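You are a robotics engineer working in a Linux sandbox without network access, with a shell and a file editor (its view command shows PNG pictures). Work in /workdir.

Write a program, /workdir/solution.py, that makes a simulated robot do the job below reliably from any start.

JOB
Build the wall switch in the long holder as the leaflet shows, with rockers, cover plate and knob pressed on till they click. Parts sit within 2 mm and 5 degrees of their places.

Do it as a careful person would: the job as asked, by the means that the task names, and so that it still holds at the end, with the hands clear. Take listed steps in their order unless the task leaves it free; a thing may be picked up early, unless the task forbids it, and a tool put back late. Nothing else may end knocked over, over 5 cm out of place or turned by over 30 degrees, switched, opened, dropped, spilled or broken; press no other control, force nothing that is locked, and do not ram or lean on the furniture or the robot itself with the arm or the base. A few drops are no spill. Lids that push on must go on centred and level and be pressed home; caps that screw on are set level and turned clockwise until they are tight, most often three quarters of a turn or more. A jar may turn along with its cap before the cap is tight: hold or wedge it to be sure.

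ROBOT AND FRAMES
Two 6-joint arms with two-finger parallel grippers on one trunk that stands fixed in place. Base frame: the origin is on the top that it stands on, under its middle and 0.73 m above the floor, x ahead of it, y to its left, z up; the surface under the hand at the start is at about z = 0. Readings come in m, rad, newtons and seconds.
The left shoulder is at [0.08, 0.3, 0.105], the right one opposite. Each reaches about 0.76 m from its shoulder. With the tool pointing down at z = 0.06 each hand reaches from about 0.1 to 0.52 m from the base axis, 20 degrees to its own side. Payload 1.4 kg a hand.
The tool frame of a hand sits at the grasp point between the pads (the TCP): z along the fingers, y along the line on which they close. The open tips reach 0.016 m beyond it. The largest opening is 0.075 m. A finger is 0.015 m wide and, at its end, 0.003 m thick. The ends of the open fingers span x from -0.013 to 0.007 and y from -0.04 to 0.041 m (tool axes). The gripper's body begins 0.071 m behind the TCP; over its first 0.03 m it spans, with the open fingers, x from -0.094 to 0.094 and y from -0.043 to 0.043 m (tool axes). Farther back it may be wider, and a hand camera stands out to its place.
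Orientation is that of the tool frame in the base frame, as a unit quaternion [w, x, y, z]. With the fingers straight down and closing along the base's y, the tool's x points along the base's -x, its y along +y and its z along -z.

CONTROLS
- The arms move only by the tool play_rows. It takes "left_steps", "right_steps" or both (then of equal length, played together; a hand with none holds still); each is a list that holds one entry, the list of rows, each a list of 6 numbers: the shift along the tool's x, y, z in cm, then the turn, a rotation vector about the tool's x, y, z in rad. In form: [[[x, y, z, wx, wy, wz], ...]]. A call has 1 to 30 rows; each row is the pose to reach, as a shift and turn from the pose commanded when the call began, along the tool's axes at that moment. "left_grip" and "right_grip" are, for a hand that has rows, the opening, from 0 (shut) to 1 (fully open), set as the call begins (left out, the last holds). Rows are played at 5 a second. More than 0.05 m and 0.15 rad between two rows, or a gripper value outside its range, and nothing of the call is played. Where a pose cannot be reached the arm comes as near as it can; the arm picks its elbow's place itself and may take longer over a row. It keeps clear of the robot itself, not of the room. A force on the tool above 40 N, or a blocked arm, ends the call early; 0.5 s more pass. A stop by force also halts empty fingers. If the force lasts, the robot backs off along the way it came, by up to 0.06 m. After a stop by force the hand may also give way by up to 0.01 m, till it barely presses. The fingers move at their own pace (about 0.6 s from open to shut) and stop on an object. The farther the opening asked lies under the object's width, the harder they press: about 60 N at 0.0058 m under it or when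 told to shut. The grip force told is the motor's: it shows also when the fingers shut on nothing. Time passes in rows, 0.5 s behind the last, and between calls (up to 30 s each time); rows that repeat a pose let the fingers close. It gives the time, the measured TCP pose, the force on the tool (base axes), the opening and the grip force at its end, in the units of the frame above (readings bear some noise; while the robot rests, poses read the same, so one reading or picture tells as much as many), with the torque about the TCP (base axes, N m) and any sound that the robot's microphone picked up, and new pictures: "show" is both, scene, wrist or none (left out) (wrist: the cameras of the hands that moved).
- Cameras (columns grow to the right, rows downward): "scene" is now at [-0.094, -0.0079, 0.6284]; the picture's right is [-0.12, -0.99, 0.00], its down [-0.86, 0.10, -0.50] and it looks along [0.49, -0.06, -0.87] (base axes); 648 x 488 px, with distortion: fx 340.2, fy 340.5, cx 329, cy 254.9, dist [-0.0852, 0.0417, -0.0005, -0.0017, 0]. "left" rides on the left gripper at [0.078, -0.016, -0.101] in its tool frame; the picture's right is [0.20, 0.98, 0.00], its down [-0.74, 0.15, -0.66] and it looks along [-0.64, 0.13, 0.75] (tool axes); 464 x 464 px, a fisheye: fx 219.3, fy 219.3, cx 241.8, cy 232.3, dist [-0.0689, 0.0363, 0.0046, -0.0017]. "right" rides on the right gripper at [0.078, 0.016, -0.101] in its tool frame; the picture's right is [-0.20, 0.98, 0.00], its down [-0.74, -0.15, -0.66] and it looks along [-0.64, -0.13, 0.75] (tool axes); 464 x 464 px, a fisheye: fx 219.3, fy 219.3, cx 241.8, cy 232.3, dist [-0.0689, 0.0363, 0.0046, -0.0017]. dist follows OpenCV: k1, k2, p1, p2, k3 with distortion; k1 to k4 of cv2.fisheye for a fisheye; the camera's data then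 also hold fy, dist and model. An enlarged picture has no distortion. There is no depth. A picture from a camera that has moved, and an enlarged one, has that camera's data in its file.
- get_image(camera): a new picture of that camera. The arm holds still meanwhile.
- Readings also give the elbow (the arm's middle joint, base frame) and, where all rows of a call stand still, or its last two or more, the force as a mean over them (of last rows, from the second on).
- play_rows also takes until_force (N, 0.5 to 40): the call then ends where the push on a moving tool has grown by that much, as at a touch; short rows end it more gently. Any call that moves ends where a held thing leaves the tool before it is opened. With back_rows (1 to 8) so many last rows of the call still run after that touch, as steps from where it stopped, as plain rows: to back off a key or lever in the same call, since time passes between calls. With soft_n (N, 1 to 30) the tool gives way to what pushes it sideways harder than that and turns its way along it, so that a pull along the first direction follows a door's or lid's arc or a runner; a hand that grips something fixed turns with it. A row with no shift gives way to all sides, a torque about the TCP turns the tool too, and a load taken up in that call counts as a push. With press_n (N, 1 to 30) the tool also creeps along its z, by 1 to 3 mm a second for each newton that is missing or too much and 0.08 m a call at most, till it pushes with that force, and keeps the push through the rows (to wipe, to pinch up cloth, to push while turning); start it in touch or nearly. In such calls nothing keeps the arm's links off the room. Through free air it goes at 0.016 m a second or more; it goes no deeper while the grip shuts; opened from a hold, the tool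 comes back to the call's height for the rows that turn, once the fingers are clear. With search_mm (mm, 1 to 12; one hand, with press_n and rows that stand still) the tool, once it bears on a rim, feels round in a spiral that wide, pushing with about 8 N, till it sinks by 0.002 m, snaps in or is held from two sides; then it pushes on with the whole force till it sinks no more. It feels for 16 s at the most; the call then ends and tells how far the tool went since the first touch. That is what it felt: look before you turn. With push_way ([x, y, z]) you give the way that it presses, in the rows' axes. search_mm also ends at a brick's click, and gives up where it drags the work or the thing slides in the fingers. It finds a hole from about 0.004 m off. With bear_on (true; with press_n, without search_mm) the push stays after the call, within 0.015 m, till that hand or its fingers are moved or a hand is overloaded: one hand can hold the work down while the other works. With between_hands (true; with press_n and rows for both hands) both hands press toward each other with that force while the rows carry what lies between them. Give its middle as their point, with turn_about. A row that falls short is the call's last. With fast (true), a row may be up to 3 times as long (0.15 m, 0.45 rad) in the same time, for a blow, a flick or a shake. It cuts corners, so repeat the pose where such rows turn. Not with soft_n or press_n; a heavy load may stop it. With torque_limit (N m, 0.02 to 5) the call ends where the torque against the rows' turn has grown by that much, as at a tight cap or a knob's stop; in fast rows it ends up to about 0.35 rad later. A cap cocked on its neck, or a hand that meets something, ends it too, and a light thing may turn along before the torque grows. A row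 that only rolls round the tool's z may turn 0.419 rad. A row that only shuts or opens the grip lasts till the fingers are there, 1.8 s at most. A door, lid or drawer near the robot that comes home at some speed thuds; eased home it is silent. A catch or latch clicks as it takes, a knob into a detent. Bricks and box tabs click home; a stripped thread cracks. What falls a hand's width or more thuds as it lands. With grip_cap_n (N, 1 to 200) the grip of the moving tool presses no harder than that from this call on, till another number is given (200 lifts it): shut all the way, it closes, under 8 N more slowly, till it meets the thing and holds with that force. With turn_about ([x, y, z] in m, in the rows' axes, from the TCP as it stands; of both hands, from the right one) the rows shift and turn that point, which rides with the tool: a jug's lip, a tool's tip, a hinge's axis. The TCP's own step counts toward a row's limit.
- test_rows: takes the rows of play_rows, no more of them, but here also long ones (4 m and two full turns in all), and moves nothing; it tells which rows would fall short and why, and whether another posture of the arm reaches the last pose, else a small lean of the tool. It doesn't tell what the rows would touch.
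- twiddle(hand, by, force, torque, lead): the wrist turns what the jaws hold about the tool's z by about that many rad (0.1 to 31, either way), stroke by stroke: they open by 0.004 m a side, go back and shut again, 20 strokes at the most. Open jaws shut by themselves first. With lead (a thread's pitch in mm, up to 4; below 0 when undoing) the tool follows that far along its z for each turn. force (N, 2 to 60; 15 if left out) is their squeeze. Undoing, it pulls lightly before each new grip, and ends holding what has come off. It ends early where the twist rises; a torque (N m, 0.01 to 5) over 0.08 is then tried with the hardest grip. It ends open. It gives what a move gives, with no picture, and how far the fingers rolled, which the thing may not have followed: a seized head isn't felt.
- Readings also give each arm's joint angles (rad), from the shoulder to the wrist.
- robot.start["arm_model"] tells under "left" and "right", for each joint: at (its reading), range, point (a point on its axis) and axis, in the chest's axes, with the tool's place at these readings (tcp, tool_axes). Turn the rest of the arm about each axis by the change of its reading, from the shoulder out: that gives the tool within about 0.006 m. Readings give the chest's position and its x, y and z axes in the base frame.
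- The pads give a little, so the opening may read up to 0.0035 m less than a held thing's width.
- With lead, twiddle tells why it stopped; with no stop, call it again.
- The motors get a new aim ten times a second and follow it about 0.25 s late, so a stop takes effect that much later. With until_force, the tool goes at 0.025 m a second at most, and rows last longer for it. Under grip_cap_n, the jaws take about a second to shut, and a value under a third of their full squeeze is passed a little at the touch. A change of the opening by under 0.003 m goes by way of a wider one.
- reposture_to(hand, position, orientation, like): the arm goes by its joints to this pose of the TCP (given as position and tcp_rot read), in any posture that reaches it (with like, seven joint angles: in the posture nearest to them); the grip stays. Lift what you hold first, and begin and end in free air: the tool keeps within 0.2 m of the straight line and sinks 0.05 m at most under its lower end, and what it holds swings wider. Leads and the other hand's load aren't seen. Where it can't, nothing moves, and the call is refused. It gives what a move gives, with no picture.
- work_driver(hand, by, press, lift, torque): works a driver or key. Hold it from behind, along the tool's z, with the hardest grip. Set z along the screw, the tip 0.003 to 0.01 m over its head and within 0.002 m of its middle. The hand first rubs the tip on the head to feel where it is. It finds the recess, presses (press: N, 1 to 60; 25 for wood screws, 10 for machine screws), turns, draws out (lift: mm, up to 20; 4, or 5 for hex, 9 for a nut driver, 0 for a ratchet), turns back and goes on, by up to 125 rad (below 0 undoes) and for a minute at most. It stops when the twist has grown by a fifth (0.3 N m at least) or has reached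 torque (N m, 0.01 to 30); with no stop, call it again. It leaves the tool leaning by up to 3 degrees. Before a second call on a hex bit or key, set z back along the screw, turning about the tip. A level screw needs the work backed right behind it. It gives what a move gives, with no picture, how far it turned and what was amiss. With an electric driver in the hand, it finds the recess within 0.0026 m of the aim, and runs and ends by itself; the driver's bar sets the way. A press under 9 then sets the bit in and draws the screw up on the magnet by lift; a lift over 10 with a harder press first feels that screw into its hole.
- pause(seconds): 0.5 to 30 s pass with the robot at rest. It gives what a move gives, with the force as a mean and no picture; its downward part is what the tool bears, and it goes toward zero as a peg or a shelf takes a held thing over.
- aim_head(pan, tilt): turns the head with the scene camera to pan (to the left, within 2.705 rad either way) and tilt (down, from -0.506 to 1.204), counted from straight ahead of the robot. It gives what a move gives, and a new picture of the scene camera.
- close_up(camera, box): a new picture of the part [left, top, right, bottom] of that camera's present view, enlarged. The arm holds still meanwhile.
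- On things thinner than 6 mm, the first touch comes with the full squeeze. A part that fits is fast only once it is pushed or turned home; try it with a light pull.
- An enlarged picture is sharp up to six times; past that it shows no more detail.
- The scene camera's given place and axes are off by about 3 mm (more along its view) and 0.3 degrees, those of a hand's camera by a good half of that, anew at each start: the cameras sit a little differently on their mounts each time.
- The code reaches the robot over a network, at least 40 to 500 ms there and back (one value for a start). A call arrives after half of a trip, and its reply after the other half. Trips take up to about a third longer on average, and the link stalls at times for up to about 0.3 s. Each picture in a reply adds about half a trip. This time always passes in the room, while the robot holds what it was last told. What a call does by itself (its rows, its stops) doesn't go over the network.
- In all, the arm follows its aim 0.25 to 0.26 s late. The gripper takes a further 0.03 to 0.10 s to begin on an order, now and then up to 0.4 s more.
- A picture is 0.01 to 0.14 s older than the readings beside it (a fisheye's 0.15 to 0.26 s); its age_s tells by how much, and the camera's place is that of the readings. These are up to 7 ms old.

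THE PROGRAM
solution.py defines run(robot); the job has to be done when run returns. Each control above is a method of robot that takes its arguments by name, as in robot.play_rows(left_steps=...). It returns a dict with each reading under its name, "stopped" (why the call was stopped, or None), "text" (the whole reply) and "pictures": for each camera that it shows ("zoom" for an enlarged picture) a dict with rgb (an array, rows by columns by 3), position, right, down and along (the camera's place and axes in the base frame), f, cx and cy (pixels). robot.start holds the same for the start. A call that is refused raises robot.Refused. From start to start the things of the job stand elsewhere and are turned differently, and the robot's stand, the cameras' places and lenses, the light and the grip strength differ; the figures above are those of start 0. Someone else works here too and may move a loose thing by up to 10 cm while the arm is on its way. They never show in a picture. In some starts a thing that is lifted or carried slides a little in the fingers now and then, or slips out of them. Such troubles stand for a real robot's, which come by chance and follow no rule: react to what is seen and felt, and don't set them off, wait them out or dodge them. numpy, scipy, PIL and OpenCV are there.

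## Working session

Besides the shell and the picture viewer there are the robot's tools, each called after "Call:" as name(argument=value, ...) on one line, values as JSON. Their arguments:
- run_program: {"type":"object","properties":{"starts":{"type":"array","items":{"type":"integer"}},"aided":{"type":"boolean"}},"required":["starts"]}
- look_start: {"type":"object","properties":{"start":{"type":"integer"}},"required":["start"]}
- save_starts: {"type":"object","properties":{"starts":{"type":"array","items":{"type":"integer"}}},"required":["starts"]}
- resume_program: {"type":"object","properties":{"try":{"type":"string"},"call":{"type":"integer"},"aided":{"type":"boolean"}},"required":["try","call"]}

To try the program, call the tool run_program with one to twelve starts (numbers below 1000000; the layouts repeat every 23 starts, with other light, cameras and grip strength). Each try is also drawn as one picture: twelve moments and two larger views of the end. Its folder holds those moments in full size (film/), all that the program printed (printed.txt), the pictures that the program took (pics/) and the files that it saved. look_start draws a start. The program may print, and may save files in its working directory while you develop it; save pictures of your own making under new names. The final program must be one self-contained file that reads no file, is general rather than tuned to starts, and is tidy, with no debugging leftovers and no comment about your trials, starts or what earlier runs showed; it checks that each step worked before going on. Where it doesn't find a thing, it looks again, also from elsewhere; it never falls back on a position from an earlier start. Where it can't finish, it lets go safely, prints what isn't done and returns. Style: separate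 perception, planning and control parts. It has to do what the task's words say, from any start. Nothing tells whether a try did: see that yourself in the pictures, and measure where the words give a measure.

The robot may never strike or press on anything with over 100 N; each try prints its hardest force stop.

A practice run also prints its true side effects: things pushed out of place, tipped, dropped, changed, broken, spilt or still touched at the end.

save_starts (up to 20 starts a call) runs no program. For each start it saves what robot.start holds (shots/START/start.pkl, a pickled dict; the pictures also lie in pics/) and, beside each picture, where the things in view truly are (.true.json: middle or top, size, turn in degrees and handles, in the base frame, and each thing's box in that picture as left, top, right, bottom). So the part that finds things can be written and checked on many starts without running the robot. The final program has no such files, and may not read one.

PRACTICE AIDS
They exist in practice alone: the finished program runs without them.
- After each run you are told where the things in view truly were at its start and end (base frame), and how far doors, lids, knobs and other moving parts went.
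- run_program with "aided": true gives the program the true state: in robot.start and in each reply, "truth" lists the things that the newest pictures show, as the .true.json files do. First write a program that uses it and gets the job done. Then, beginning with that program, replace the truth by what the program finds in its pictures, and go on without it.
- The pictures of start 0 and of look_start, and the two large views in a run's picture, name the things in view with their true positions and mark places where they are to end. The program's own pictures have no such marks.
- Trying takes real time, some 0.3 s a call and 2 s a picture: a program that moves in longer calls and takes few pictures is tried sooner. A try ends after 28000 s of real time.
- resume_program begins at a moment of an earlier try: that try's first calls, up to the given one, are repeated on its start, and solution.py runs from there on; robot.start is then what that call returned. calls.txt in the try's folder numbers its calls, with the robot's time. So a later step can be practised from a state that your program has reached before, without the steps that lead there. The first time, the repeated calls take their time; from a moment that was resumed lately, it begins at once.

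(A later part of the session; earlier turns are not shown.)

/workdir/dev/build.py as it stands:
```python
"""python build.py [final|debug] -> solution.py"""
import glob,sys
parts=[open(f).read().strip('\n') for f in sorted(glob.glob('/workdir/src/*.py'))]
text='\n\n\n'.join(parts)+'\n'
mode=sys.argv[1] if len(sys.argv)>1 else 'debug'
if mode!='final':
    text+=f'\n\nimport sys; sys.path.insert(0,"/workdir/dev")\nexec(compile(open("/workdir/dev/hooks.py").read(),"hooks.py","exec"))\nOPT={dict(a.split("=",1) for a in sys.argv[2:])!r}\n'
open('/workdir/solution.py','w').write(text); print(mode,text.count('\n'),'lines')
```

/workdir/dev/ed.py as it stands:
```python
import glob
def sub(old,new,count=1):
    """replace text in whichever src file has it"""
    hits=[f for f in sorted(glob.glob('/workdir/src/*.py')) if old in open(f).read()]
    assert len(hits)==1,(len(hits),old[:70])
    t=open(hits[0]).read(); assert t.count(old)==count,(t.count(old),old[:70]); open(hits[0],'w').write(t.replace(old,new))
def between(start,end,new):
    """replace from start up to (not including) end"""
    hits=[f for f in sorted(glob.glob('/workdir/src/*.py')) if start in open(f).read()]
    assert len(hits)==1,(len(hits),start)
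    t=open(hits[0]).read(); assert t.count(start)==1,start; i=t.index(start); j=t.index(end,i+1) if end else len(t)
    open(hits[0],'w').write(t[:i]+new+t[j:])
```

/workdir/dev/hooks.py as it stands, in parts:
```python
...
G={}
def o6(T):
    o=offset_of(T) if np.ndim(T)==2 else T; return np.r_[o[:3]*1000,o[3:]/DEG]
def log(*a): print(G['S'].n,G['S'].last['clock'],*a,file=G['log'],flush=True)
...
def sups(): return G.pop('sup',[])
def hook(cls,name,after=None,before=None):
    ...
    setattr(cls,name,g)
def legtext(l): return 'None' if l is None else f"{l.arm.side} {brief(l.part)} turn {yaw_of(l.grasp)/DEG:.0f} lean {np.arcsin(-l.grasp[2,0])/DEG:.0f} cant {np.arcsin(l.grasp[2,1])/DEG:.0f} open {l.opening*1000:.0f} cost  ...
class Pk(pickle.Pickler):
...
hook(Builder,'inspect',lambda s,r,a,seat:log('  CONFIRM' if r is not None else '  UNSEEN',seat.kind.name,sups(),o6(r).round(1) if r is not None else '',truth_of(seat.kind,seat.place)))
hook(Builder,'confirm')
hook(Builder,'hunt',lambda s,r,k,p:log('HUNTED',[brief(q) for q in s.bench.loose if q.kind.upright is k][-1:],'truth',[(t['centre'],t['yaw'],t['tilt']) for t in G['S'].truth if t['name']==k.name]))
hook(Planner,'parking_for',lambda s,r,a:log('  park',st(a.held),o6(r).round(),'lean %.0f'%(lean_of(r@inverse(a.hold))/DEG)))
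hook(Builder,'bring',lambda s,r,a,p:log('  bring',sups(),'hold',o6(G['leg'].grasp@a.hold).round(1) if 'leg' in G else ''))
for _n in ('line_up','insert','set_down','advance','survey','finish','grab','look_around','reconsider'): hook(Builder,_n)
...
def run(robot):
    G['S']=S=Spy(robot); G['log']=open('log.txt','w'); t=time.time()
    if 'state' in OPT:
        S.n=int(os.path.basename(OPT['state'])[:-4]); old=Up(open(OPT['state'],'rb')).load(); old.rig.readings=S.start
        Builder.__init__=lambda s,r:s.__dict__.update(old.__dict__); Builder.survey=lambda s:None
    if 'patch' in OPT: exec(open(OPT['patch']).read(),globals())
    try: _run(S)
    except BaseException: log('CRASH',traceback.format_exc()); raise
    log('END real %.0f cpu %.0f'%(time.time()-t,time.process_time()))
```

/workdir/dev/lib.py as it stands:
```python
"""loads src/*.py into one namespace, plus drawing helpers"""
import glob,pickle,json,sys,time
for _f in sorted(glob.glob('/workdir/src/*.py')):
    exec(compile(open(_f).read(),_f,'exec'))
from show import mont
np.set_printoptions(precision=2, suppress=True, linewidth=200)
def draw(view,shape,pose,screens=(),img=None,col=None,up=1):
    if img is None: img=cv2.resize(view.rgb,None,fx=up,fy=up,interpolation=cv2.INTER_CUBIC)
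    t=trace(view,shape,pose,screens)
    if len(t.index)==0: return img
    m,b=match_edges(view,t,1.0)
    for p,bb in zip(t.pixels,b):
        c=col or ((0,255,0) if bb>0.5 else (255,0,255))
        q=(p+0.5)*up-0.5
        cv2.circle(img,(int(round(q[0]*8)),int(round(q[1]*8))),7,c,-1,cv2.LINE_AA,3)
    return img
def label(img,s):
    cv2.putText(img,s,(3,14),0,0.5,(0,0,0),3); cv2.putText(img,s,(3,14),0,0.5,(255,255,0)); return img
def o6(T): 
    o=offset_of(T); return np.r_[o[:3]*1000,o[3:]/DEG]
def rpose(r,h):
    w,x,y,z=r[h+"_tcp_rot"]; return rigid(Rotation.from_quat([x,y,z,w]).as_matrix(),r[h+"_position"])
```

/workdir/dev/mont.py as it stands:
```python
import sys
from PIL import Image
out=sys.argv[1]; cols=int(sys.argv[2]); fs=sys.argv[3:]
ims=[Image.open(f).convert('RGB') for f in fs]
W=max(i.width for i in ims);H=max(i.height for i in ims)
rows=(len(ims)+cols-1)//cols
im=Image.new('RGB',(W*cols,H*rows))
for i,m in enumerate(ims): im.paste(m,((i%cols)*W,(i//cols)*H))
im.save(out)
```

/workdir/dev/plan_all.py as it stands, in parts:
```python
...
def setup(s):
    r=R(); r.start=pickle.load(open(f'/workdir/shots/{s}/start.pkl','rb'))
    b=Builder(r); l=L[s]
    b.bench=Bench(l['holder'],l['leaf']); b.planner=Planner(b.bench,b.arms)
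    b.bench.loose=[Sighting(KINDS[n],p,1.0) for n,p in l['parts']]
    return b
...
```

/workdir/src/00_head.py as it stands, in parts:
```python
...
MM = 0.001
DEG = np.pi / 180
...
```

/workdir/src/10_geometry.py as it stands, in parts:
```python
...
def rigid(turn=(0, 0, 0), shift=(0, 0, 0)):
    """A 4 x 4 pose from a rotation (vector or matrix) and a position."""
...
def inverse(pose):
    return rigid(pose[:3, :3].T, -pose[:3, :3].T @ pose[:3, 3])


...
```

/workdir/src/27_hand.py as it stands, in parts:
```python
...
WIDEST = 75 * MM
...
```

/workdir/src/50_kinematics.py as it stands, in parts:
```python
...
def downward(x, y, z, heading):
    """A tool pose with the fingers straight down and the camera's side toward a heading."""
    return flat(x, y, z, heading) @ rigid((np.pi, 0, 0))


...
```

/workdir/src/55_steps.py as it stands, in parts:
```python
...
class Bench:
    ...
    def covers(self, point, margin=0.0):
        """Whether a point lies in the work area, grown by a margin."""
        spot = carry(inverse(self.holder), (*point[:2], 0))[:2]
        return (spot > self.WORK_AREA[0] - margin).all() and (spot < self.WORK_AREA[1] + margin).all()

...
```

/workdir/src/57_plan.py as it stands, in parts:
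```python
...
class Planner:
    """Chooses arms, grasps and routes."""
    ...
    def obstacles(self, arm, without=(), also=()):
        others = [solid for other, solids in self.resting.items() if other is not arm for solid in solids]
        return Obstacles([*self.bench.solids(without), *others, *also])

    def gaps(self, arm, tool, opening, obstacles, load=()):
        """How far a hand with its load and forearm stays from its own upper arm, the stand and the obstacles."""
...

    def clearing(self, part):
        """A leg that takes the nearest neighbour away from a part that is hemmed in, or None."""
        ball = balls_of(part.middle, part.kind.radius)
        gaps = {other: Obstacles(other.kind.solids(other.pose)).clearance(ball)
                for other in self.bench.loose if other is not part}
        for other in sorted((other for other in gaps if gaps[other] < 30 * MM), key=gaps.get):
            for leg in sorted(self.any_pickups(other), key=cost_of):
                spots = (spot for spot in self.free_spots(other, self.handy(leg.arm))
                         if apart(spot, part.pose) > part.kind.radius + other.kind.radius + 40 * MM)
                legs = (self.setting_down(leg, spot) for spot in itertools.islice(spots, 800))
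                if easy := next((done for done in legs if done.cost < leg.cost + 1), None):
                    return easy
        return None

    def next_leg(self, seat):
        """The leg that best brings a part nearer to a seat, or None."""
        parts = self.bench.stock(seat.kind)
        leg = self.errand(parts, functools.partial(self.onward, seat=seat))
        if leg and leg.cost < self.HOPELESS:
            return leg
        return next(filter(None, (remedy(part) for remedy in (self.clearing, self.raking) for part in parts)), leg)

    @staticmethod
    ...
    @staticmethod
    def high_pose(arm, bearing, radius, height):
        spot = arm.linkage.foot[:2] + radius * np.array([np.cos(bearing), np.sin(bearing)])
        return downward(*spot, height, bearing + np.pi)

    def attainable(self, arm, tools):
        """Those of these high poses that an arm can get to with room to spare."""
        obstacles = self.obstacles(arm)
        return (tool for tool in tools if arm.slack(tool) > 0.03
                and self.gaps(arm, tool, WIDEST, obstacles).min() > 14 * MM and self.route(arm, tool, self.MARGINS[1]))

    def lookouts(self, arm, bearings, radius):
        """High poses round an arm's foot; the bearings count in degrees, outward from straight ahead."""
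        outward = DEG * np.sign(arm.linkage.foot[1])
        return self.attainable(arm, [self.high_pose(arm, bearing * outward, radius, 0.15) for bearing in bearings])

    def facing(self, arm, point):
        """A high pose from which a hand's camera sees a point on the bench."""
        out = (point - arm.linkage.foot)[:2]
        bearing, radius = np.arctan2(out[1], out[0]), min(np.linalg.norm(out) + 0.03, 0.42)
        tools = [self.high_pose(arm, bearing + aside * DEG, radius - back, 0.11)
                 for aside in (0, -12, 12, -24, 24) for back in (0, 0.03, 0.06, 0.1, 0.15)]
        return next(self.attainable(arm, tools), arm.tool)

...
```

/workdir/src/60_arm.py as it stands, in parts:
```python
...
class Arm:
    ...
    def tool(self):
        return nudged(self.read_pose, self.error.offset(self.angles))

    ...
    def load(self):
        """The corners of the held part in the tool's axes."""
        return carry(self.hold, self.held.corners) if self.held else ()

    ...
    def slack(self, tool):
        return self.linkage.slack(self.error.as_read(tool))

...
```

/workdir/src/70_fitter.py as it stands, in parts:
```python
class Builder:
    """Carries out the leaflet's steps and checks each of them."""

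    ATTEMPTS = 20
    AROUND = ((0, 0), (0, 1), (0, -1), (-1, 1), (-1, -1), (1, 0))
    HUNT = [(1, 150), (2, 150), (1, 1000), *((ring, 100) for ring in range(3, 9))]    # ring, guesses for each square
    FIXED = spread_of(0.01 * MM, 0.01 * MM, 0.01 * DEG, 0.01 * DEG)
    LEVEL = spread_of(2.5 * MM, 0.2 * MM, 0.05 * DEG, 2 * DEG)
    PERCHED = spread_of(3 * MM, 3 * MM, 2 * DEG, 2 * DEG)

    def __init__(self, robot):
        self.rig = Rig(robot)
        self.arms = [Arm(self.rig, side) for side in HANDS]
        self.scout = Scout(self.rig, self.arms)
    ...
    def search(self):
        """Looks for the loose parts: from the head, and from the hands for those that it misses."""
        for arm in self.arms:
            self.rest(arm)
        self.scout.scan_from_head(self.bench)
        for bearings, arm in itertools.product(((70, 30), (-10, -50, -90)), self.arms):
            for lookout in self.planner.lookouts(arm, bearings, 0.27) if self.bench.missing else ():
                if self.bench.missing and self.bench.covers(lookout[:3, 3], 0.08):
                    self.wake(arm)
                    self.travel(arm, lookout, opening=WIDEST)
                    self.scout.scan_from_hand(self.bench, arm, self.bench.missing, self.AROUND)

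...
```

```bash
cd /workdir && export OMP_NUM_THREADS=1 OPENBLAS_NUM_THREADS=1 && cat > dev/e.py <<'E'
exec(open('/workdir/dev/ed.py').read())
sub('''    def clearing(self, part):
''','''    def clearing(self, part, reach=30 * MM):
''')
sub("if gaps[other] < 30 * MM)","if gaps[other] < reach)")
sub("other.kind.radius + 40 * MM)","other.kind.radius + reach + 10 * MM)")
sub('''        return next(filter(None, (remedy(part) for remedy in (self.clearing, self.raking) for part in parts)), leg)
''','''        remedies = self.clearing, self.raking, functools.partial(self.clearing, reach=110 * MM)
        return next(filter(None, (remedy(part) for remedy in remedies for part in parts)), leg)
''')
sub('''    def high_pose(arm, bearing, radius, height):
        spot = arm.linkage.foot[:2] + radius * np.array([np.cos(bearing), np.sin(bearing)])
        return downward(*spot, height, bearing + np.pi)
''','''    def high_pose(arm, bearing, radius, height, lean=0.0):
        """A tool pose with the camera's side toward the arm's foot; a lean points the fingers that way too."""
        spot = arm.linkage.foot[:2] + radius * np.array([np.cos(bearing), np.sin(bearing)])
        return downward(*spot, height, bearing + np.pi) @ rigid((0, lean, 0))
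''')
between('''    def lookouts(self''','''    def facing(''','''    def lookouts(self, arm, bearings, radius, height=0.15, lean=0.0):
        """High poses round an arm's foot; the bearings count in degrees, outward from straight ahead."""
        outward = DEG * np.sign(arm.linkage.foot[1])
        return self.attainable(arm, [self.high_pose(arm, turn * outward, radius, height, lean) for turn in bearings])

''')
sub('''        for bearings, arm in itertools.product(((70, 30), (-10, -50, -90)), self.arms):
            for lookout in self.planner.lookouts(arm, bearings, 0.27) if self.bench.missing else ():
''','''        for circuit, arm in itertools.product(self.CIRCUITS, self.arms):
            for lookout in self.planner.lookouts(arm, *circuit) if self.bench.missing else ():
''')
sub('''    HUNT = [''','''    CIRCUITS = ((70, 30), 0.27), ((-10, -50, -90), 0.27), ((100, 50, 0, -50, -100), 0.19, 0.11, 12 * DEG)
    HUNT = [''')
E
python dev/e.py && cat > dev/t54.py <<'E'
exec(open('/workdir/dev/plan_all.py').read())
for s in (0,2,4,5,8,12,16):
    b=setup(s)
    print(s,[[ (round(np.arctan2(*(t[:2,3]-a.linkage.foot[:2])[::-1])/DEG),bool(b.bench.covers(t[:3,3],.08))) for t in b.planner.lookouts(a,*b.CIRCUITS[2])] for a in b.arms])
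a=b.arms[0]; t=b.planner.high_pose(a,0,.19,.11,12*DEG); print(t, t@a.mount, a.slack(t), b.planner.gaps(a,t,WIDEST,b.planner.obstacles(a)))
E
python dev/t54.py
python - <<'E'
t=open('/workdir/dev/hooks.py').read()
t=t.replace("Builder.survey=lambda s:None","Builder.survey=lambda s:setattr(s,'planner',Planner(s.bench,s.arms))")
t=t.replace("if l.spot is not None else '')","if l.spot is not None else '')+(f\" STROKE {o6(l.stroke.start)[[0,1,5]].round()} -> {o6(l.stroke.end)[[0,1]].round()} part to {o6(l.stroke.goal)[[0,1]].round()} cost {l.stroke.cost:.1f}\" if l.stroke else '')")
t=t.replace("hook(Builder,'confirm')","hook(Builder,'confirm')\nhook(Builder,'rake',lambda s,r,*a:log('  RAKED'))\nhook(Builder,'glimpse',lambda s,r,a,p:a.held and log('  glimpse',r,sups(),'jump',o6(inverse(G['t1'])@a.tool).round(1)),lambda s,a,p:G.update(t1=a.tool))\nhook(Arm,'press',lambda s,r,*a,**k:G.get('tag')=='rake' and log('  touch',o6(s.tool@s.hold).round(1)))")
open('/workdir/dev/hooks.py','w').write(t)
E
python dev/build.py debug state=/workdir/runs/026_start92/state/118.pkl
```

```text
0 6s r h body@148,-259 t180 ln-0 o56 c7.7 RELAY[220.   0.  30.] | r rocker@211,-345 t180 ln-0 o56 c3.3
1 9s l  frame@176,229 t180 ln-0 o70 c5.6 RELAY[140. -60. -60.] | r rocker@198,-199 t-90 ln-0 o39 c3.5 RELAY[220.   0.   0.]
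2 13s r module@544,-181 t180 ln-0 o56 c4.9 RELAY[260.  20.   0.] | r slider@169,-280 t180 ln-0 o44 c7.2 RELAY[260.  20.  30.] | r rocker@614,-282 t90 ln32 o39 c8.3 RELAY[280.  20.  60.]
3 2s 
4 9s l h body@36,-170 t-90 ln-0 o31 c10.8 RELAY[ 220.    0. -150.]
5 10s r module@432,-145 t180 ln22 o56 c3.1 | l slider@153,270 t-90 ln-22 o29 c6.6 RELAY[220.   0.  90.] | r rocker@369,-195 t180 ln-0 o56 c3.5 RELAY[220.   0.   0.]
6 8s l  frame@214,241 t0 ln-0 o70 c3.8
7 21s l r knob@85,7 t0 ln-22 o37 c6.7 RELAY[220.   0.   0.]
8 3s r  frame@109,-72 t0 ln-0 o70 c1.8
9 3s l h body@171,-173 t180 ln16 o56 c2.4 | l slider@393,-82 t180 ln22 o44 c2.6 | r slider@432,-246 t180 ln22 o44 c2.6 | l  plate@168,176 t0 ln-0 o75 c1.9
10 7s r module@72,-441 t-90 ln-0 o38 c8.2 RELAY[220.   0.   0.] | r slider@105,-163 t0 ln-0 o44 c1.9 | r rocker@550,-419 t-0 ln16 o56 c1.8 | l  plate@231,187 t180 ln16 o75 c2.8
11 3s r h body@97,-71 t-0 ln22 o56 c3.4
12 28s r  frame@9,-191 t0 ln-0 o70 c7.2 RELAY[ 240. -360.  180.] | r h body@605,-208 t86 ln11 o38 c9.3 RELAY[300. -40. 120.] | r module@144,-254 t90 ln-12 o38 c7.5 RELAY[300. -60.  60.] | l slider@128,-72 t-0 ln16 o44 c2.3
13 3s r rocker@319,-270 t180 ln22 o56 c2.6
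14 3s 
15 10s l  frame@187,405 t180 ln-12 o70 c4.5 RELAY[140.  40. -60.] | r module@452,-105 t180 ln22 o56 c3.3
16 32s r h body@380,-181 t90 ln-0 o38 c3.5 RELAY[220.   0.  60.] | l h body@98,-34 t90 ln-12 o38 c5.2 RELAY[220.   0.  90.] | l h body@142,220 t-90 ln-0 o38 c6.9 RELAY[220.   0. 120.] | l rocker@270,-186 t-0 ln22 o56 c3.1
17 4s l h body@302,-154 t180 ln22 o56 c2.6 | r h body@432,-152 t180 ln22 o56 c2.6 | r slider@409,-207 t180 ln22 o44 c2.6
18 8s r h body@207,-315 t180 ln-0 o56 c2.2 | r slider@113,-36 t90 ln-0 o29 c3.5 RELAY[220.   0.  60.]
19 17s r h body@567,-103 t3 ln22 o56 c8.1 RELAY[220.   0. 150.] | r module@111,39 t-90 ln-0 o38 c3.8 RELAY[220.   0.   0.] | l slider@104,-13 t-0 ln8 o44 c2.6 | r slider@327,-177 t180 ln-0 o44 c3.5 RELAY[220.   0.   0.]
20 8s r rocker@149,-211 t179 ln-12 o56 c5.9 RELAY[240. -40.  90.] | r rocker@118,-9 t180 ln16 o56 c2.2
21 7s NONE contact slider | r rocker@160,-217 t-90 ln-0 o39 c3.9 RELAY[220.   0.   0.]
22 12s r h body@527,-75 t-93 ln12 o38 c8.7 RELAY[240. -20. -30.] | r rocker@292,-201 t-90 ln-0 o39 c3.5 RELAY[240.   0.   0.]
0 [[(50, True), (0, True), (-50, True)], [(-100, True), (-50, True), (0, True), (50, True)]]
2 [[(-50, True)], [(-100, False), (-50, True), (0, True), (50, True)]]
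4 [[(100, True), (50, True), (0, True), (-50, True)], [(-100, False), (0, True), (50, True)]]
5 [[(100, True), (50, True), (0, True), (-50, True)], [(-100, False), (50, True)]]
8 [[(0, True), (-50, True)], [(-100, True), (-50, True), (0, True), (50, True)]]
12 [[], [(-100, True), (-50, True), (0, True), (50, True)]]
16 [[(100, True), (50, True), (0, True), (-50, True)], [(-100, False), (50, True)]]
[[-0.98  0.   -0.21  0.25]
 [ 0.    1.    0.    0.3 ]
 [ 0.21  0.   -0.98  0.11]
 [ 0.    0.    0.    1.  ]] [[-0.2   0.86  0.47  0.2 ]
 [ 0.98  0.15  0.13  0.28]
 [ 0.04  0.49 -0.87  0.23]
 [ 0.    0.    0.    1.  ]] 0.1264784125043632 [0.04 0.14 0.07]
debug 2481 lines
```

```bash
cd /workdir && python - <<'E'
import pickle
L=pickle.load(open('/workdir/dev/layouts.pkl','rb'))
print([(n[-6:],(p[:2,3]*1000).round().tolist()) for n,p in L[21]['parts'] if 'slider' in n])
E
```

```text
[('slider', [155.0, -44.0]), ('slider', [409.0, -327.0])]
```

Call:
resume_program(try="026_start92", call=118, aided=true)

```text
start 92: the program ran to its end; ended at 1553 s after 591 calls; force stops 0; side effects: none; picture: runs/027_start92/film.png
truly, at the start (base frame, m): switch frame middle [0.132, 0.119, 0.006], turned -91.0 degrees; switch body middle [0.206, -0.08, 0.01], turned -129.0 degrees; contact slider middle [0.205, -0.167, 0.006], turned 99.0 degrees; switch body middle [0.237, 0.099, 0.01], turned 144.0 degrees; contact slider middle [0.431, -0.345, 0.006], turned 171.0 degrees; switch body middle [0.148, -0.259, 0.01], turned -5.0 degrees; contact slider middle [0.422, -0.102, 0.006], turned -59.0 degrees; dimmer module middle [0.408, 0.064, 0.015], turned 163.0 degrees; red rocker middle [0.323, -0.252, 0.006], turned 119.0 degrees; white rocker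 middle [0.399, -0.242, 0.006], turned 116.0 degrees; white rocker middle [0.211, -0.345, 0.006], turned 20.0 degrees; cover plate middle [0.363, 0.182, 0.004], turned 81.0 degrees; dimmer knob middle [0.332, -0.178, 0.008], turned 77.0 degrees; contact deck middle [0.37, -0.47, 0.008], turned -85.0 degrees; contact deck middle [0.465, -0.47, 0.008], turned -96.0 degrees; contact deck middle [0.275, -0.47, 0.008], turned -93.0 degrees
truly, at the end (base frame, m): switch frame middle [0.315, -0.005, 0.017], turned -90.0 degrees; switch body middle [0.315, 0.007, 0.024], turned 90.0 degrees; switch body middle [0.315, -0.018, 0.024], turned -90.0 degrees; contact slider middle [0.315, 0.032, 0.034], turned 0.0 degrees; dimmer module middle [0.315, -0.043, 0.029], turned 90.0 degrees; red rocker middle [0.315, 0.032, 0.039], turned -90.0 degrees; white rocker middle [0.315, -0.018, 0.039], turned -91.0 degrees; white rocker middle [0.315, 0.007, 0.039], turned 90.0 degrees; cover plate middle [0.315, -0.005, 0.027], turned -90.0 degrees; dimmer knob middle [0.315, -0.043, 0.042], turned -103.0 degrees; contact deck middle [0.278, -0.481, 0.008], turned -85.0 degrees; rear plate middle [0.275, -0.59, 0.041], turned -86.0 degrees; contact deck middle [0.37, -0.47, 0.008], turned -85.0 degrees; front plate middle [0.37, -0.59, 0.009], turned -95.0 degrees; contact deck middle [0.465, -0.47, 0.008], turned -96.0 degrees; marking plate middle [0.465, -0.59, 0.004], turned -83.0 degrees
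The wall switch is built.
```

```bash
cd /workdir && grep -n -v "find \[\]\|tumbled" runs/027_start92/log.txt | sed -n 1,75p | cut -c1-230
```

```text
1:118 215.1 rest left [0.16 0.47 0.15]
2:118 215.1 rest right [ 0.09 -0.5   0.15]
3:118 215.1 == 4 switch body
4:118 215.1 LEG None 0.0s
5:120 221.4    find ['plate 362,184 0.95', 'plate 595,-96 0.67', 'plate 540,-56 0.61', 'plate 657,-235 0.52', 'plate 577,-232 0.51', 'plate 130,430 0.51']
6:121 221.4    find ['plate 360,183 0.99']
11:126 221.4    find ['red 320,-248 0.98', 'whi 396,-238 0.94', 'whi 208,-341 0.94']
12:127 221.4    find ['body 322,10 0.76', 'slider 418,-99 0.89', 'slider 203,-165 0.71', 'red 320,-248 0.99', 'whi 396,-238 0.95']
13:128 221.4    find ['body 322,35 0.82', 'body 322,10 0.81', 'module 404,66 0.95']
15:130 221.4    find ['whi 395,-238 0.90']
16:131 221.4    find ['slider 418,-99 0.75', 'whi 396,-238 0.86']
17:132 221.4    find ['module 404,66 0.95']
19:133 221.4 HEAD SCAN 10 ['plate 360,183 0.99', 'red 320,-248 0.99', 'knob 330,-173 0.99', 'whi 396,-238 0.95', 'module 404,66 0.95', 'whi 208,-341 0.94', 'slider 418,-99 0.89', 'slider 428,-340 0.76', 'slider 203,-165 0.71', 'sl
34:153 261.9    find ['body 315,28 0.73']
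36:155 261.9    find ['body 314,28 0.82', 'body 314,2 0.77']
41:161 268.4    find ['body 322,29 0.85', 'body 322,3 0.80']
42:162 268.4    find ['body 322,29 0.84', 'body 322,3 0.78']
50:173 288.0    find ['body 322,17 0.81']
53:176 288.0    find ['body 323,45 0.85', 'body 322,18 0.81']
54:177 288.0    find ['body 322,18 0.82']
75:204 322.3    find ['body 115,-331 0.96']
76:204 322.3 SEARCHED 11 missing []
77:204 322.3 LEG left plate 360,183 0.99 turn 0 lean -0 cant 0 open 75 cost 3.5 RELAY [180.   0. 120.] 43.2s
78:208 364.2   locate [0.94] miss [-4.   4.  86.8 -0.1  0.1 -0.2] moved [ 0.9 -0.2  0. ] jump [-1.3 -1.4 -1.6  0.2 -0.4  0.1]
79:210 368.3   locate [0.92] miss [ 1.1 -0.7 27.8 -0.2  0.1  0. ] moved [-0.3 -0.2 -0. ] jump [ 0.3  0.2 -0.7 -0.1  0.1 -0. ]
80:212 371.4   locate [0.95] miss [-0.6 -0.3  0.3  0.3 -0.   0. ] moved [-0.2 -0.3  0. ] jump [-0.2  0.2 -0.  -0.1 -0.1 -0. ]
81:214 375.1   got 59.1 hold [ 0.5 -0.  -0.7 -0.   0.1  0. ] err [-1.2 -2.6 -0.8 -0.4  0.7  0.2]
82:216 379.1   bring [0.9] hold [ 0.7 -0.   0.   0.2 -0.3  0.2]
83:221 388.8   set down []
84:221 388.8 LEG right plate 180,-0 1.00 turn 0 lean -12 cant 0 open 75 cost 0.0 STROKE [  32. -447.   54.] -> [ 123. -395.] part to [ 159. -306.] cost 17.4 33.0s
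85:224 430.4   locate [0.93] miss [-1.7  4.7 80.8  0.4  0.6 -0.4] moved [ 0.5 -1.1  0.3] jump [-0.4 -2.6  0.1  0.4  0.  -0.2]
86:226 434.1   locate [0.93] miss [-0.3 -0.6 26.3 -0.1 -0.1  0.1] moved [ 0.3 -0.2  0.1] jump [-0.2 -0.1  0.3 -0.1  0.1 -0.1]
87:228 436.9   locate [0.93] miss [ 0.2 -0.5  0.  -0.1 -0.3 -0.1] moved [ 0. -0. -0.] jump [-0.   0.1  0.1 -0.1  0.  -0.1]
88:230 440.5   got 59.0 hold [-1.1 -0.   0.4  0.   0.4 -0. ] err [ 6.1 -1.4 -0.  -1.6  0.5  0.8]
89:232 447.4   bring [0.73, 0.73, 0.73] hold [-0.5 -0.5  1.  -0.  -0.6 -0.1]
90:233 447.4   glimpse True [0.97] jump [-0.5 -0.6 -0.2 -0.6 -0.1 -0.4]
91:234 451.8 !! SETBACK in glimpse : the right camera does not look that way []
92:236 457.4   touch [  33.5 -439.1    8.6    1.3   -1.2   54.8]
93:238 464.6   park  [ 160. -100.    0.   -0.    0. -150.] lean -11
94:240 473.1   bring [0.37, 0.34, 0.74] hold [  1.2   1.2  43.    0.2 -36.8   0.7]
95:245 483.2   set down []
102:252 485.4   RAKED
103:252 485.4 LEG None 0.0s
104:254 495.9    find ['plate 172,-93 0.97', 'plate 595,-96 0.68', 'plate 541,-56 0.62', 'plate 120,434 0.54', 'plate 322,-3 0.53', 'plate 658,-235 0.52']
105:255 495.9    find ['plate 170,-94 0.97']
110:260 495.9    find ['red 320,-248 0.97', 'whi 396,-238 0.95', 'whi 209,-341 0.94']
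111:261 495.9    find ['body 322,10 0.77', 'slider 418,-99 0.91', 'slider 203,-165 0.81', 'red 320,-248 0.99', 'whi 396,-238 0.94']
112:262 495.9    find ['body 322,35 0.89', 'body 322,10 0.83', 'module 404,66 0.95', 'whi 320,-16 0.71']
114:264 495.9    find ['slider 428,-340 0.72', 'whi 396,-238 0.92']
115:265 495.9    find ['slider 418,-99 0.75', 'whi 396,-238 0.90']
116:266 495.9    find ['module 404,66 0.94']
118:267 495.9 HEAD SCAN 10 ['plate 170,-94 0.97', 'red 320,-248 0.99', 'knob 330,-173 0.99', 'whi 396,-238 0.95', 'module 404,66 0.95', 'whi 209,-341 0.94', 'slider 418,-99 0.91', 'slider 203,-165 0.81', 'slider 428,-340 0.72', 's
133:287 532.6    find ['body 315,26 0.73']
135:289 532.6    find ['body 314,27 0.83', 'body 314,2 0.80']
140:295 538.7    find ['body 322,28 0.86', 'body 322,2 0.80']
141:296 538.7    find ['body 322,1 0.79', 'body 322,28 0.79']
152:310 557.5    find ['body 321,45 0.85', 'body 321,18 0.82']
153:311 557.5    find ['body 321,18 0.81']
174:338 590.6    find ['body 114,-330 0.96']
175:338 590.6 SEARCHED 11 missing []
176:338 590.6 LEG right whi 209,-341 0.94 turn 90 lean -0 cant 0 open 39 cost 0.0 RELAY [ 260. -140.   30.] 38.2s
177:340 626.5   locate [0.91] miss [-4.5  1.7 80.7 -1.   0.4 -0.4] moved [ 0.7 -1.7  0.1] jump [-1.  -0.9  1.1  0.1 -0.8 -0. ]
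178:342 630.2   locate [0.86] miss [ 0.4 -2.8 28.5 -0.9 -1.1  0.5] moved [ 2.  -0.9 -0.3] jump [-1.9  1.2  0.6 -1.  -0.9 -0.1]
179:344 633.2   locate [0.81] miss [ 1.  -0.6  0.8 -0.2 -0.8  0.9] moved [ 0.6  0.1 -0.8] jump [-1.2  1.7 -0.5 -0.8 -0.3 -0.2]
180:346 636.4   got 22.4 hold [ 0.   0.2 -0.5  0.1  0.  -0. ] err [-3.3  1.2  2.2 -3.  -3.   0.9]
181:348 639.8   bring [0.95] hold [ 0.3 -0.6 -1.3 -1.1  0.1 -0.1]
182:353 649.0   set down []
183:353 649.0 LEG right plate 170,-94 0.97 turn 180 lean -0 cant 0 open 75 cost 3.1 STROKE [ 193. -253.  -24.] -> [ 193. -388.] part to [ 114. -410.] cost 8.0 41.5s
184:355 685.6   locate [0.92] miss [ 1.5 -0.4 84.8 -0.5  0.2 -0.5] moved [-1.2  0.2  0.1] jump [ 1.1 -0.2  0.2 -0.1  0.6  0. ]
185:357 689.4   locate [0.92] miss [-1.6 -0.1 26.8  0.   0.1  0.3] moved [-0.2 -0.4 -0.2] jump [0.3 0.1 0.5 0.  0.1 0. ]
186:359 692.4   locate [0.92] miss [ 0.3  1.1 -0.7 -0.   0.  -0. ] moved [-0.7 -0.1  0. ] jump [ 0.2 -0.1  0.1  0.   0.2  0. ]
187:361 696.0   got 59.1 hold [-0.2  0.   0.7 -0.  -0.3  0. ] err [ 1.9  8.9  0.  -1.2 -1.9  1.2]
188:363 699.2   bring [0.85] hold [-0.3 -0.9  1.4  0.   0.4  0.7]
189:364 699.2   glimpse True [0.9] jump [-1.3  1.9 -3.1 -0.   0.   0.3]
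190:366 702.9   glimpse True [0.91] jump [ 0.7 -0.1 -0.6  0.1  0.3  0.1]
```

```bash
cd /workdir && grep -v "find \[\]\|tumbled" runs/027_start92/log.txt | awk '$1>=367 && $1<=410' | cut -c1-200; awk '$1>=231 && $1<=239 || $1>=365 && $1<=371' runs/027_start92/calls.log | cut -c1-330; python dev/mont.py dev/m.png 4 runs/027_start92/dbg/{204,232,233,240,363,364,366}.jpg
```

```text
368 709.0   touch [ 191.3 -252.5    2.3    0.1    0.1  -24.1]
370 717.5   park  [ 160. -100.    0.    0.    0.   30.] lean 0
372 724.1   bring [0.87] hold [-0.6 -1.2  1.4  0.1  0.6  0.8]
377 733.7   set down []
379 738.8    find ['body 98,-361 0.99']
379 738.8   RAKED
379 738.8 LEG right plate 159,-102 1.00 turn 180 lean -0 cant 0 open 75 cost 3.5 RELAY [180.   0. 120.] 46.9s
381 775.3   locate [0.91] miss [-1.2  0.6 84.7 -0.1  0.3 -0.4] moved [-1.8  0.6 -0.1] jump [ 0.9 -0.  -0.4 -0.1  0.5  0. ]
383 779.1   locate [0.92] miss [ 0.2  0.5 28.   0.   0.3  0. ] moved [-0.3 -0.3 -0.1] jump [ 0.9 -0.   0.   0.   0.3  0. ]
385 782.0   locate [0.93] miss [-1.   0.3 -0.6 -0.2  0.1  0.2] moved [-0.1 -0.3  0.1] jump [ 0.3 -0.1 -0.   0.1  0.1  0. ]
387 785.7   got 59.1 hold [ 0.6  0.   0.7 -0.   0.1 -0. ] err [ 1.9  9.5 -0.  -1.3 -1.4  1.3]
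389 789.7   bring [0.82] hold [ 0.5 -0.4  0.6  0.  -0.1 -0.1]
394 798.8   set down []
394 798.8 LEG right plate 180,-0 1.00 turn 0 lean -12 cant 0 open 75 cost 0.0 STROKE [ 199. -364. -174.] -> [  96. -424.] part to [   2. -416.] cost 7.2 44.0s
397 840.8   locate [0.93] miss [-5.3 -1.4 81.3 -0.1  1.3 -0.4] moved [ 1.  -0.1 -0.1] jump [-1.5  0.1  0.6 -0.  -0.3  0. ]
399 844.4   locate [0.93] miss [ 0.3 -0.8 27.3  0.2 -0.   0.1] moved [ 0.5  0.5 -0.1] jump [-0.4 -0.2  0.5  0.1  0.   0.1]
401 847.2   locate [0.92] miss [-0.3 -0.3 -1.2  0.1 -0.2 -0. ] moved [-0.1  0.3 -0.2] jump [-0.1 -0.   0.2  0.   0.   0. ]
403 849.9   locate [0.93] miss [ 0.4  0.3 -0.  -0.1 -0.1  0. ] moved [-0.   0.3  0.1] jump [-0.1 -0.   0.2  0.  -0.   0. ]
405 853.6   got 59.0 hold [-0.3 -0.   0.5  0.   0.3 -0. ] err [ 6.3  0.5  0.1 -2.   0.6  1. ]
405 853.6    route right [ 0.25 -0.36  0.1 ] [0.02 0.02 0.01] None 2.2s
405 853.6    route right [ 0.25 -0.36  0.1 ] [0.01 0.01 0.01] None 4.2s
407 865.2   bring [0.89] hold [ 0.1  0.2  1.  -0.2 -0.3 -0. ]
408 865.2   glimpse True [0.93] jump [-1.6  0.8 -0.2 -0.2 -0.4  0.2]
410 868.8   glimpse True [0.94] jump [-0.6 -0.2 -0.5  0.1 -0.2  0.1]
231 447.4 play_rows {'right_steps': '30x[-24.48, -40.59, -10.72, -0.28, 0.05, 1.12]'} ([0.0049, -0.486, 0.1017], [0.1, 0.7, 1.0], 0.059, [-1.95, 0.089, 0.0, 1.895, 1.398, 1.522, 0.218]) []
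232 447.4 close_up {'camera': 'right', 'box': [90, 35, 371, 302]}  []
233 447.4 close_up {'camera': 'right', 'box': [147, 0, 263, 36]}  []
234 451.8 play_rows {'right_steps': '8x[-0.96, -0.14, 4.07, 0.0, -0.01, 0.01]'} ([0.0028, -0.4827, 0.0603], [1.6, 0.8, 0.7], 0.059, [-1.953, 0.12, 0.0, 2.03, 1.232, 1.539, 0.227]) []
235 454.2 play_rows {'right_steps': '8x[-0.89, 0.28, 3.33, -0.01, -0.01, -0.01]'} ([0.0066, -0.4778, 0.0293], [-1.2, 0.5, 4.1], 0.059, [-1.946, 0.166, 0.0, 2.119, 1.115, 1.536, 0.216]) []
236 457.4 play_rows {'right_steps': '12x[0.0, 0.0, 0.0, 0.0, 0.0, 0.0]', 'press_n': 3, 'push_way': [-0.22, 0.01, 0.97]} ([0.0061, -0.4774, 0.0272], [-0.2, -0.1, 3.3], 0.059, [-1.948, 0.173, 0.0, 2.122, 1.11, 1.536, 0.216]) []
237 463.1 play_rows {'right_steps': '23x[7.59, 4.33, 1.51, -0.01, -0.03, 0.01]', 'until_force': 25} ([0.0859, -0.4477, 0.0272], [0.3, -0.2, 5.3], 0.0588, [-1.66, -0.086, 0.0, 2.365, 1.033, 1.468, 0.527]) []
238 464.6 play_rows {'right_steps': '4x[0.58, 0.02, -2.96, -0.0, 0.0, -0.0]'} ([0.0853, -0.4481, 0.0553], [1.2, -0.2, -2.1], 0.0588, [-1.662, -0.131, 0.0, 2.283, 1.162, 1.47, 0.522]) []
239 473.1 play_rows {'right_steps': '27x[37.63, -11.07, 2.88, 0.59, -0.0, -2.67]'} ([0.2091, -0.0789, 0.1022], [-2.5, -1.3, -1.1], 0.0588, [0.88, 0.335, 0.0, 1.587, 1.436, 1.503, 0.33]) []
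365 702.9 play_rows {'right_steps': '8x[0.15, -0.35, 4.72, 0.0, -0.01, 0.01]'} ([0.2396, -0.2801, 0.0571], [-0.3, 0.0, 0.6], 0.0591, [0.024, -0.119, 0.0, 2.217, 1.089, 1.588, 0.433]) []
366 702.9 close_up {'camera': 'right', 'box': [53, 76, 137, 175]}  []
367 705.9 play_rows {'right_steps': '8x[-0.19, 0.34, 3.55, -0.01, -0.01, -0.0]'} ([0.2419, -0.2784, 0.0222], [-0.5, 0.5, 0.7], 0.0591, [0.026, -0.077, 0.0, 2.325, 0.918, 1.58, 0.431]) []
368 709.0 play_rows {'right_steps': '12x[0.0, 0.0, 0.0, 0.0, 0.0, 0.0]', 'press_n': 3, 'push_way': [0.01, -0.0, 1.0]} ([0.2392, -0.2781, 0.0177], [0.7, 0.1, 1.6], 0.0591, [0.023, -0.068, 0.0, 2.339, 0.904, 1.576, 0.431]) []
369 715.9 play_rows {'right_steps': '29x[-4.99, -11.11, -0.22, -0.02, 0.0, -0.0]', 'until_force': 25} ([0.2436, -0.3997, 0.0191], [2.1, -1.8, -0.4], 0.0591, [-0.482, 0.051, 0.0, 2.215, 0.906, 1.569, -0.086]) []
370 717.5 play_rows {'right_steps': '4x[0.05, 0.02, -3.02, -0.0, 0.0, 0.0]'} ([0.2437, -0.3998, 0.0482], [0.8, 0.5, -2.2], 0.0591, [-0.482, 0.007, 0.0, 2.136, 1.03, 1.569, -0.084]) []
371 724.1 play_rows {'right_steps': '16x[15.58, 28.06, -4.7, 0.05, -0.01, -0.93]'} ([0.211, -0.0793, 0.1008], [2.2, 1.7, -0.3], 0.0591, [0.913, 0.168, 0.0, 1.744, 1.258, 1.576, 0.38]) []
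```

View /workdir/dev/m.png

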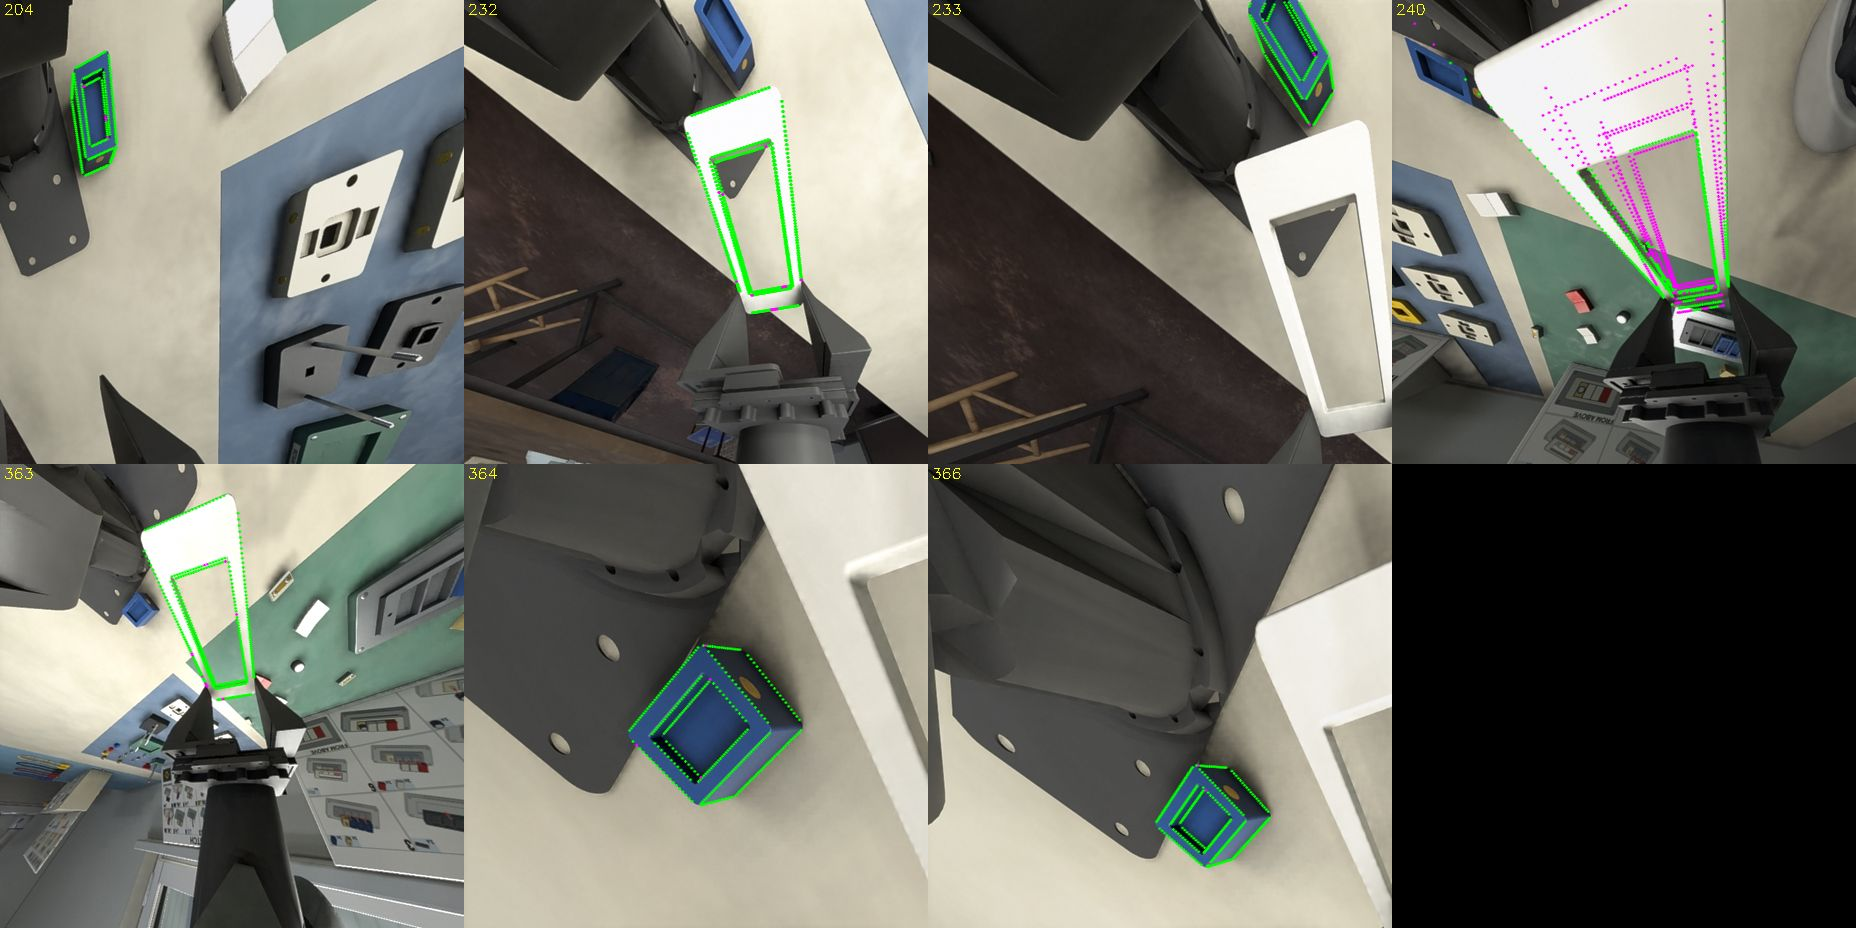

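```bash
cd /workdir && grep -v "find \[\]\|tumbled" runs/027_start92/log.txt | awk '$1>=410 && $1<=450' | cut -c1-200; awk '$1>=409 && $1<=416' runs/027_start92/calls.log | cut -c1-300; python dev/mont.py dev/m.png 4 runs/027_start92/dbg/{379,407,408,410,416,423,425,427}.jpg
```

```text
410 868.8   glimpse True [0.94] jump [-0.6 -0.2 -0.5  0.1 -0.2  0.1]
412 874.9   touch [ 199.  -363.     0.9   -0.6    0.4 -173.6]
414 882.7   park  [ 160. -100.    0.   -0.    0. -150.] lean -12
416 890.0   bring [0.89] hold [ -1.5   0.8 -10.7   0.1  12.3   0.3]
421 899.9   set down []
423 906.6    find ['body 47,-365 0.98']
423 906.6   RAKED
423 906.6 LEG right plate 155,-100 1.00 turn 0 lean -12 cant 0 open 75 cost 0.0 STROKE [ -71. -369.   60.] -> [  72. -452.] part to [ 142. -420.] cost 6.0 33.7s
426 945.4   locate [0.93] miss [ 1.8 -1.6 80.6  0.5 -0.4  0.4] moved [-0.2 -0.1 -0.2] jump [-0.4  0.5  2.1 -0.1  0.2 -0.1]
428 949.1   locate [0.93] miss [-0.4 -1.  26.  -0.1 -0.2 -0.1] moved [ 0.3  0.4 -0.1] jump [-0.   0.1  0.2  0.   0.   0.1]
430 952.1   locate [0.92] miss [ 0.3 -0.5 -0.8  0.2  0.3 -0.1] moved [-0.3  0.1 -0. ] jump [-0.5  0.1  0.3 -0.  -0.1 -0. ]
432 955.7   got 59.2 hold [-0.9 -0.   0.7  0.  -0.1 -0. ] err [-0.3  9.2  2.4 -1.1 -2.   1.1]
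432 955.7    route right [-0.1  -0.42  0.1 ] [0.02 0.02 0.01] None 0.9s
432 955.7    route right [-0.1  -0.42  0.1 ] [0.01 0.01 0.01] None 1.1s
435 966.3   bring [0.6, 0.6, 0.6] hold [-0.4 -0.7  1.1 -0.1 -0.8 -0.3]
436 966.3   glimpse True [0.91] jump [-0.7 -0.5 -0.5  0.   0.   0.1]
438 971.1   glimpse True [0.85] jump [-0.   0.1  0.6 -0.1  0.1 -0. ]
440 977.4   touch [ -69.3 -367.2    1.3    0.3   -0.7   60.1]
443 987.8   park  [ 160. -100.    0.   -0.    0. -150.] lean -11
443 987.8    route right [ 0.21 -0.07  0.1 ] [0.02 0.02 0.01] None 0.5s
445 997.5   bring [0.37, 0.88] hold [ -6.3   0.1 -20.5  -0.4  22.2  -0.2]
448 1002.1    #  right hand out of reach, approached as far as the arm can: row 1 (row 1: joint 4 at its end (1 is at the shoulder); short by 0.0 m and 0.0 rad)
450 1004.8   set down []
409 868.8 play_rows {'right_steps': '8x[-0.62, -0.14, 3.97, 0.01, 0.0, -0.0]'} ([0.2548, -0.3618, 0.0608], [0.8, 0.8, 0.1], 0.059, [-0.183, 0.162, 0.0, 1.984, 1.237, 1.644, -0.304]) []
410 868.8 close_up {'camera': 'right', 'box': [159, 0, 282, 48]}  []
411 871.7 play_rows {'right_steps': '8x[-0.87, 0.09, 3.42, -0.01, -0.0, -0.0]'} ([0.2539, -0.3602, 0.0247], [-0.9, 0.3, -0.7], 0.059, [-0.18, 0.216, 0.0, 2.073, 1.098, 1.637, -0.311]) []
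412 874.9 play_rows {'right_steps': '12x[0.0, 0.0, 0.0, 0.0, 0.0, 0.0]', 'press_n': 3, 'push_way': [-0.21, 0.0, 0.98]} ([0.2541, -0.36, 0.0201], [-0.6, 0.4, 4.9], 0.059, [-0.18, 0.227, 0.0, 2.082, 1.08, 1.637, -0.311]) []
413 881.1 play_rows {'right_steps': '26x[9.83, -4.0, 2.13, -0.01, -0.01, 0.01]', 'until_force': 25} ([0.1585, -0.4129, 0.0214], [-2.9, 0.3, -0.3], 0.059, [-0.529, -0.054, 0.0, 2.379, 1.026, 1.7, -0.653]) []
414 882.7 play_rows {'right_steps': '4x[0.71, 0.06, -2.93, 0.0, -0.0, 0.0]'} ([0.1605, -0.4141, 0.0494], [-1.7, 0.1, -6.3], 0.059, [-0.531, -0.106, 0.0, 2.3, 1.148, 1.7, -0.651]) []
415 890.0 play_rows {'right_steps': '19x[-8.24, 32.58, -6.61, 0.13, 0.0, -0.39]'} ([0.2149, -0.0813, 0.1029], [-1.3, -0.5, -0.4], 0.059, [0.869, 0.354, 0.0, 1.56, 1.457, 1.515, 0.314]) []
416 890.0 close_up {'camera': 'right', 'box': [89, 34, 371, 302]}  []Traceback (most recent call last):
  File "/workdir/dev/mont.py", line 4, in <module>
    ims=[Image.open(f).convert('RGB') for f in fs]
         ~~~~~~~~~~^^^
    fp = builtins.open(filename, "rb")
FileNotFoundError: [Errno 2] No such file or directory: 'runs/027_start92/dbg/425.jpg'
```

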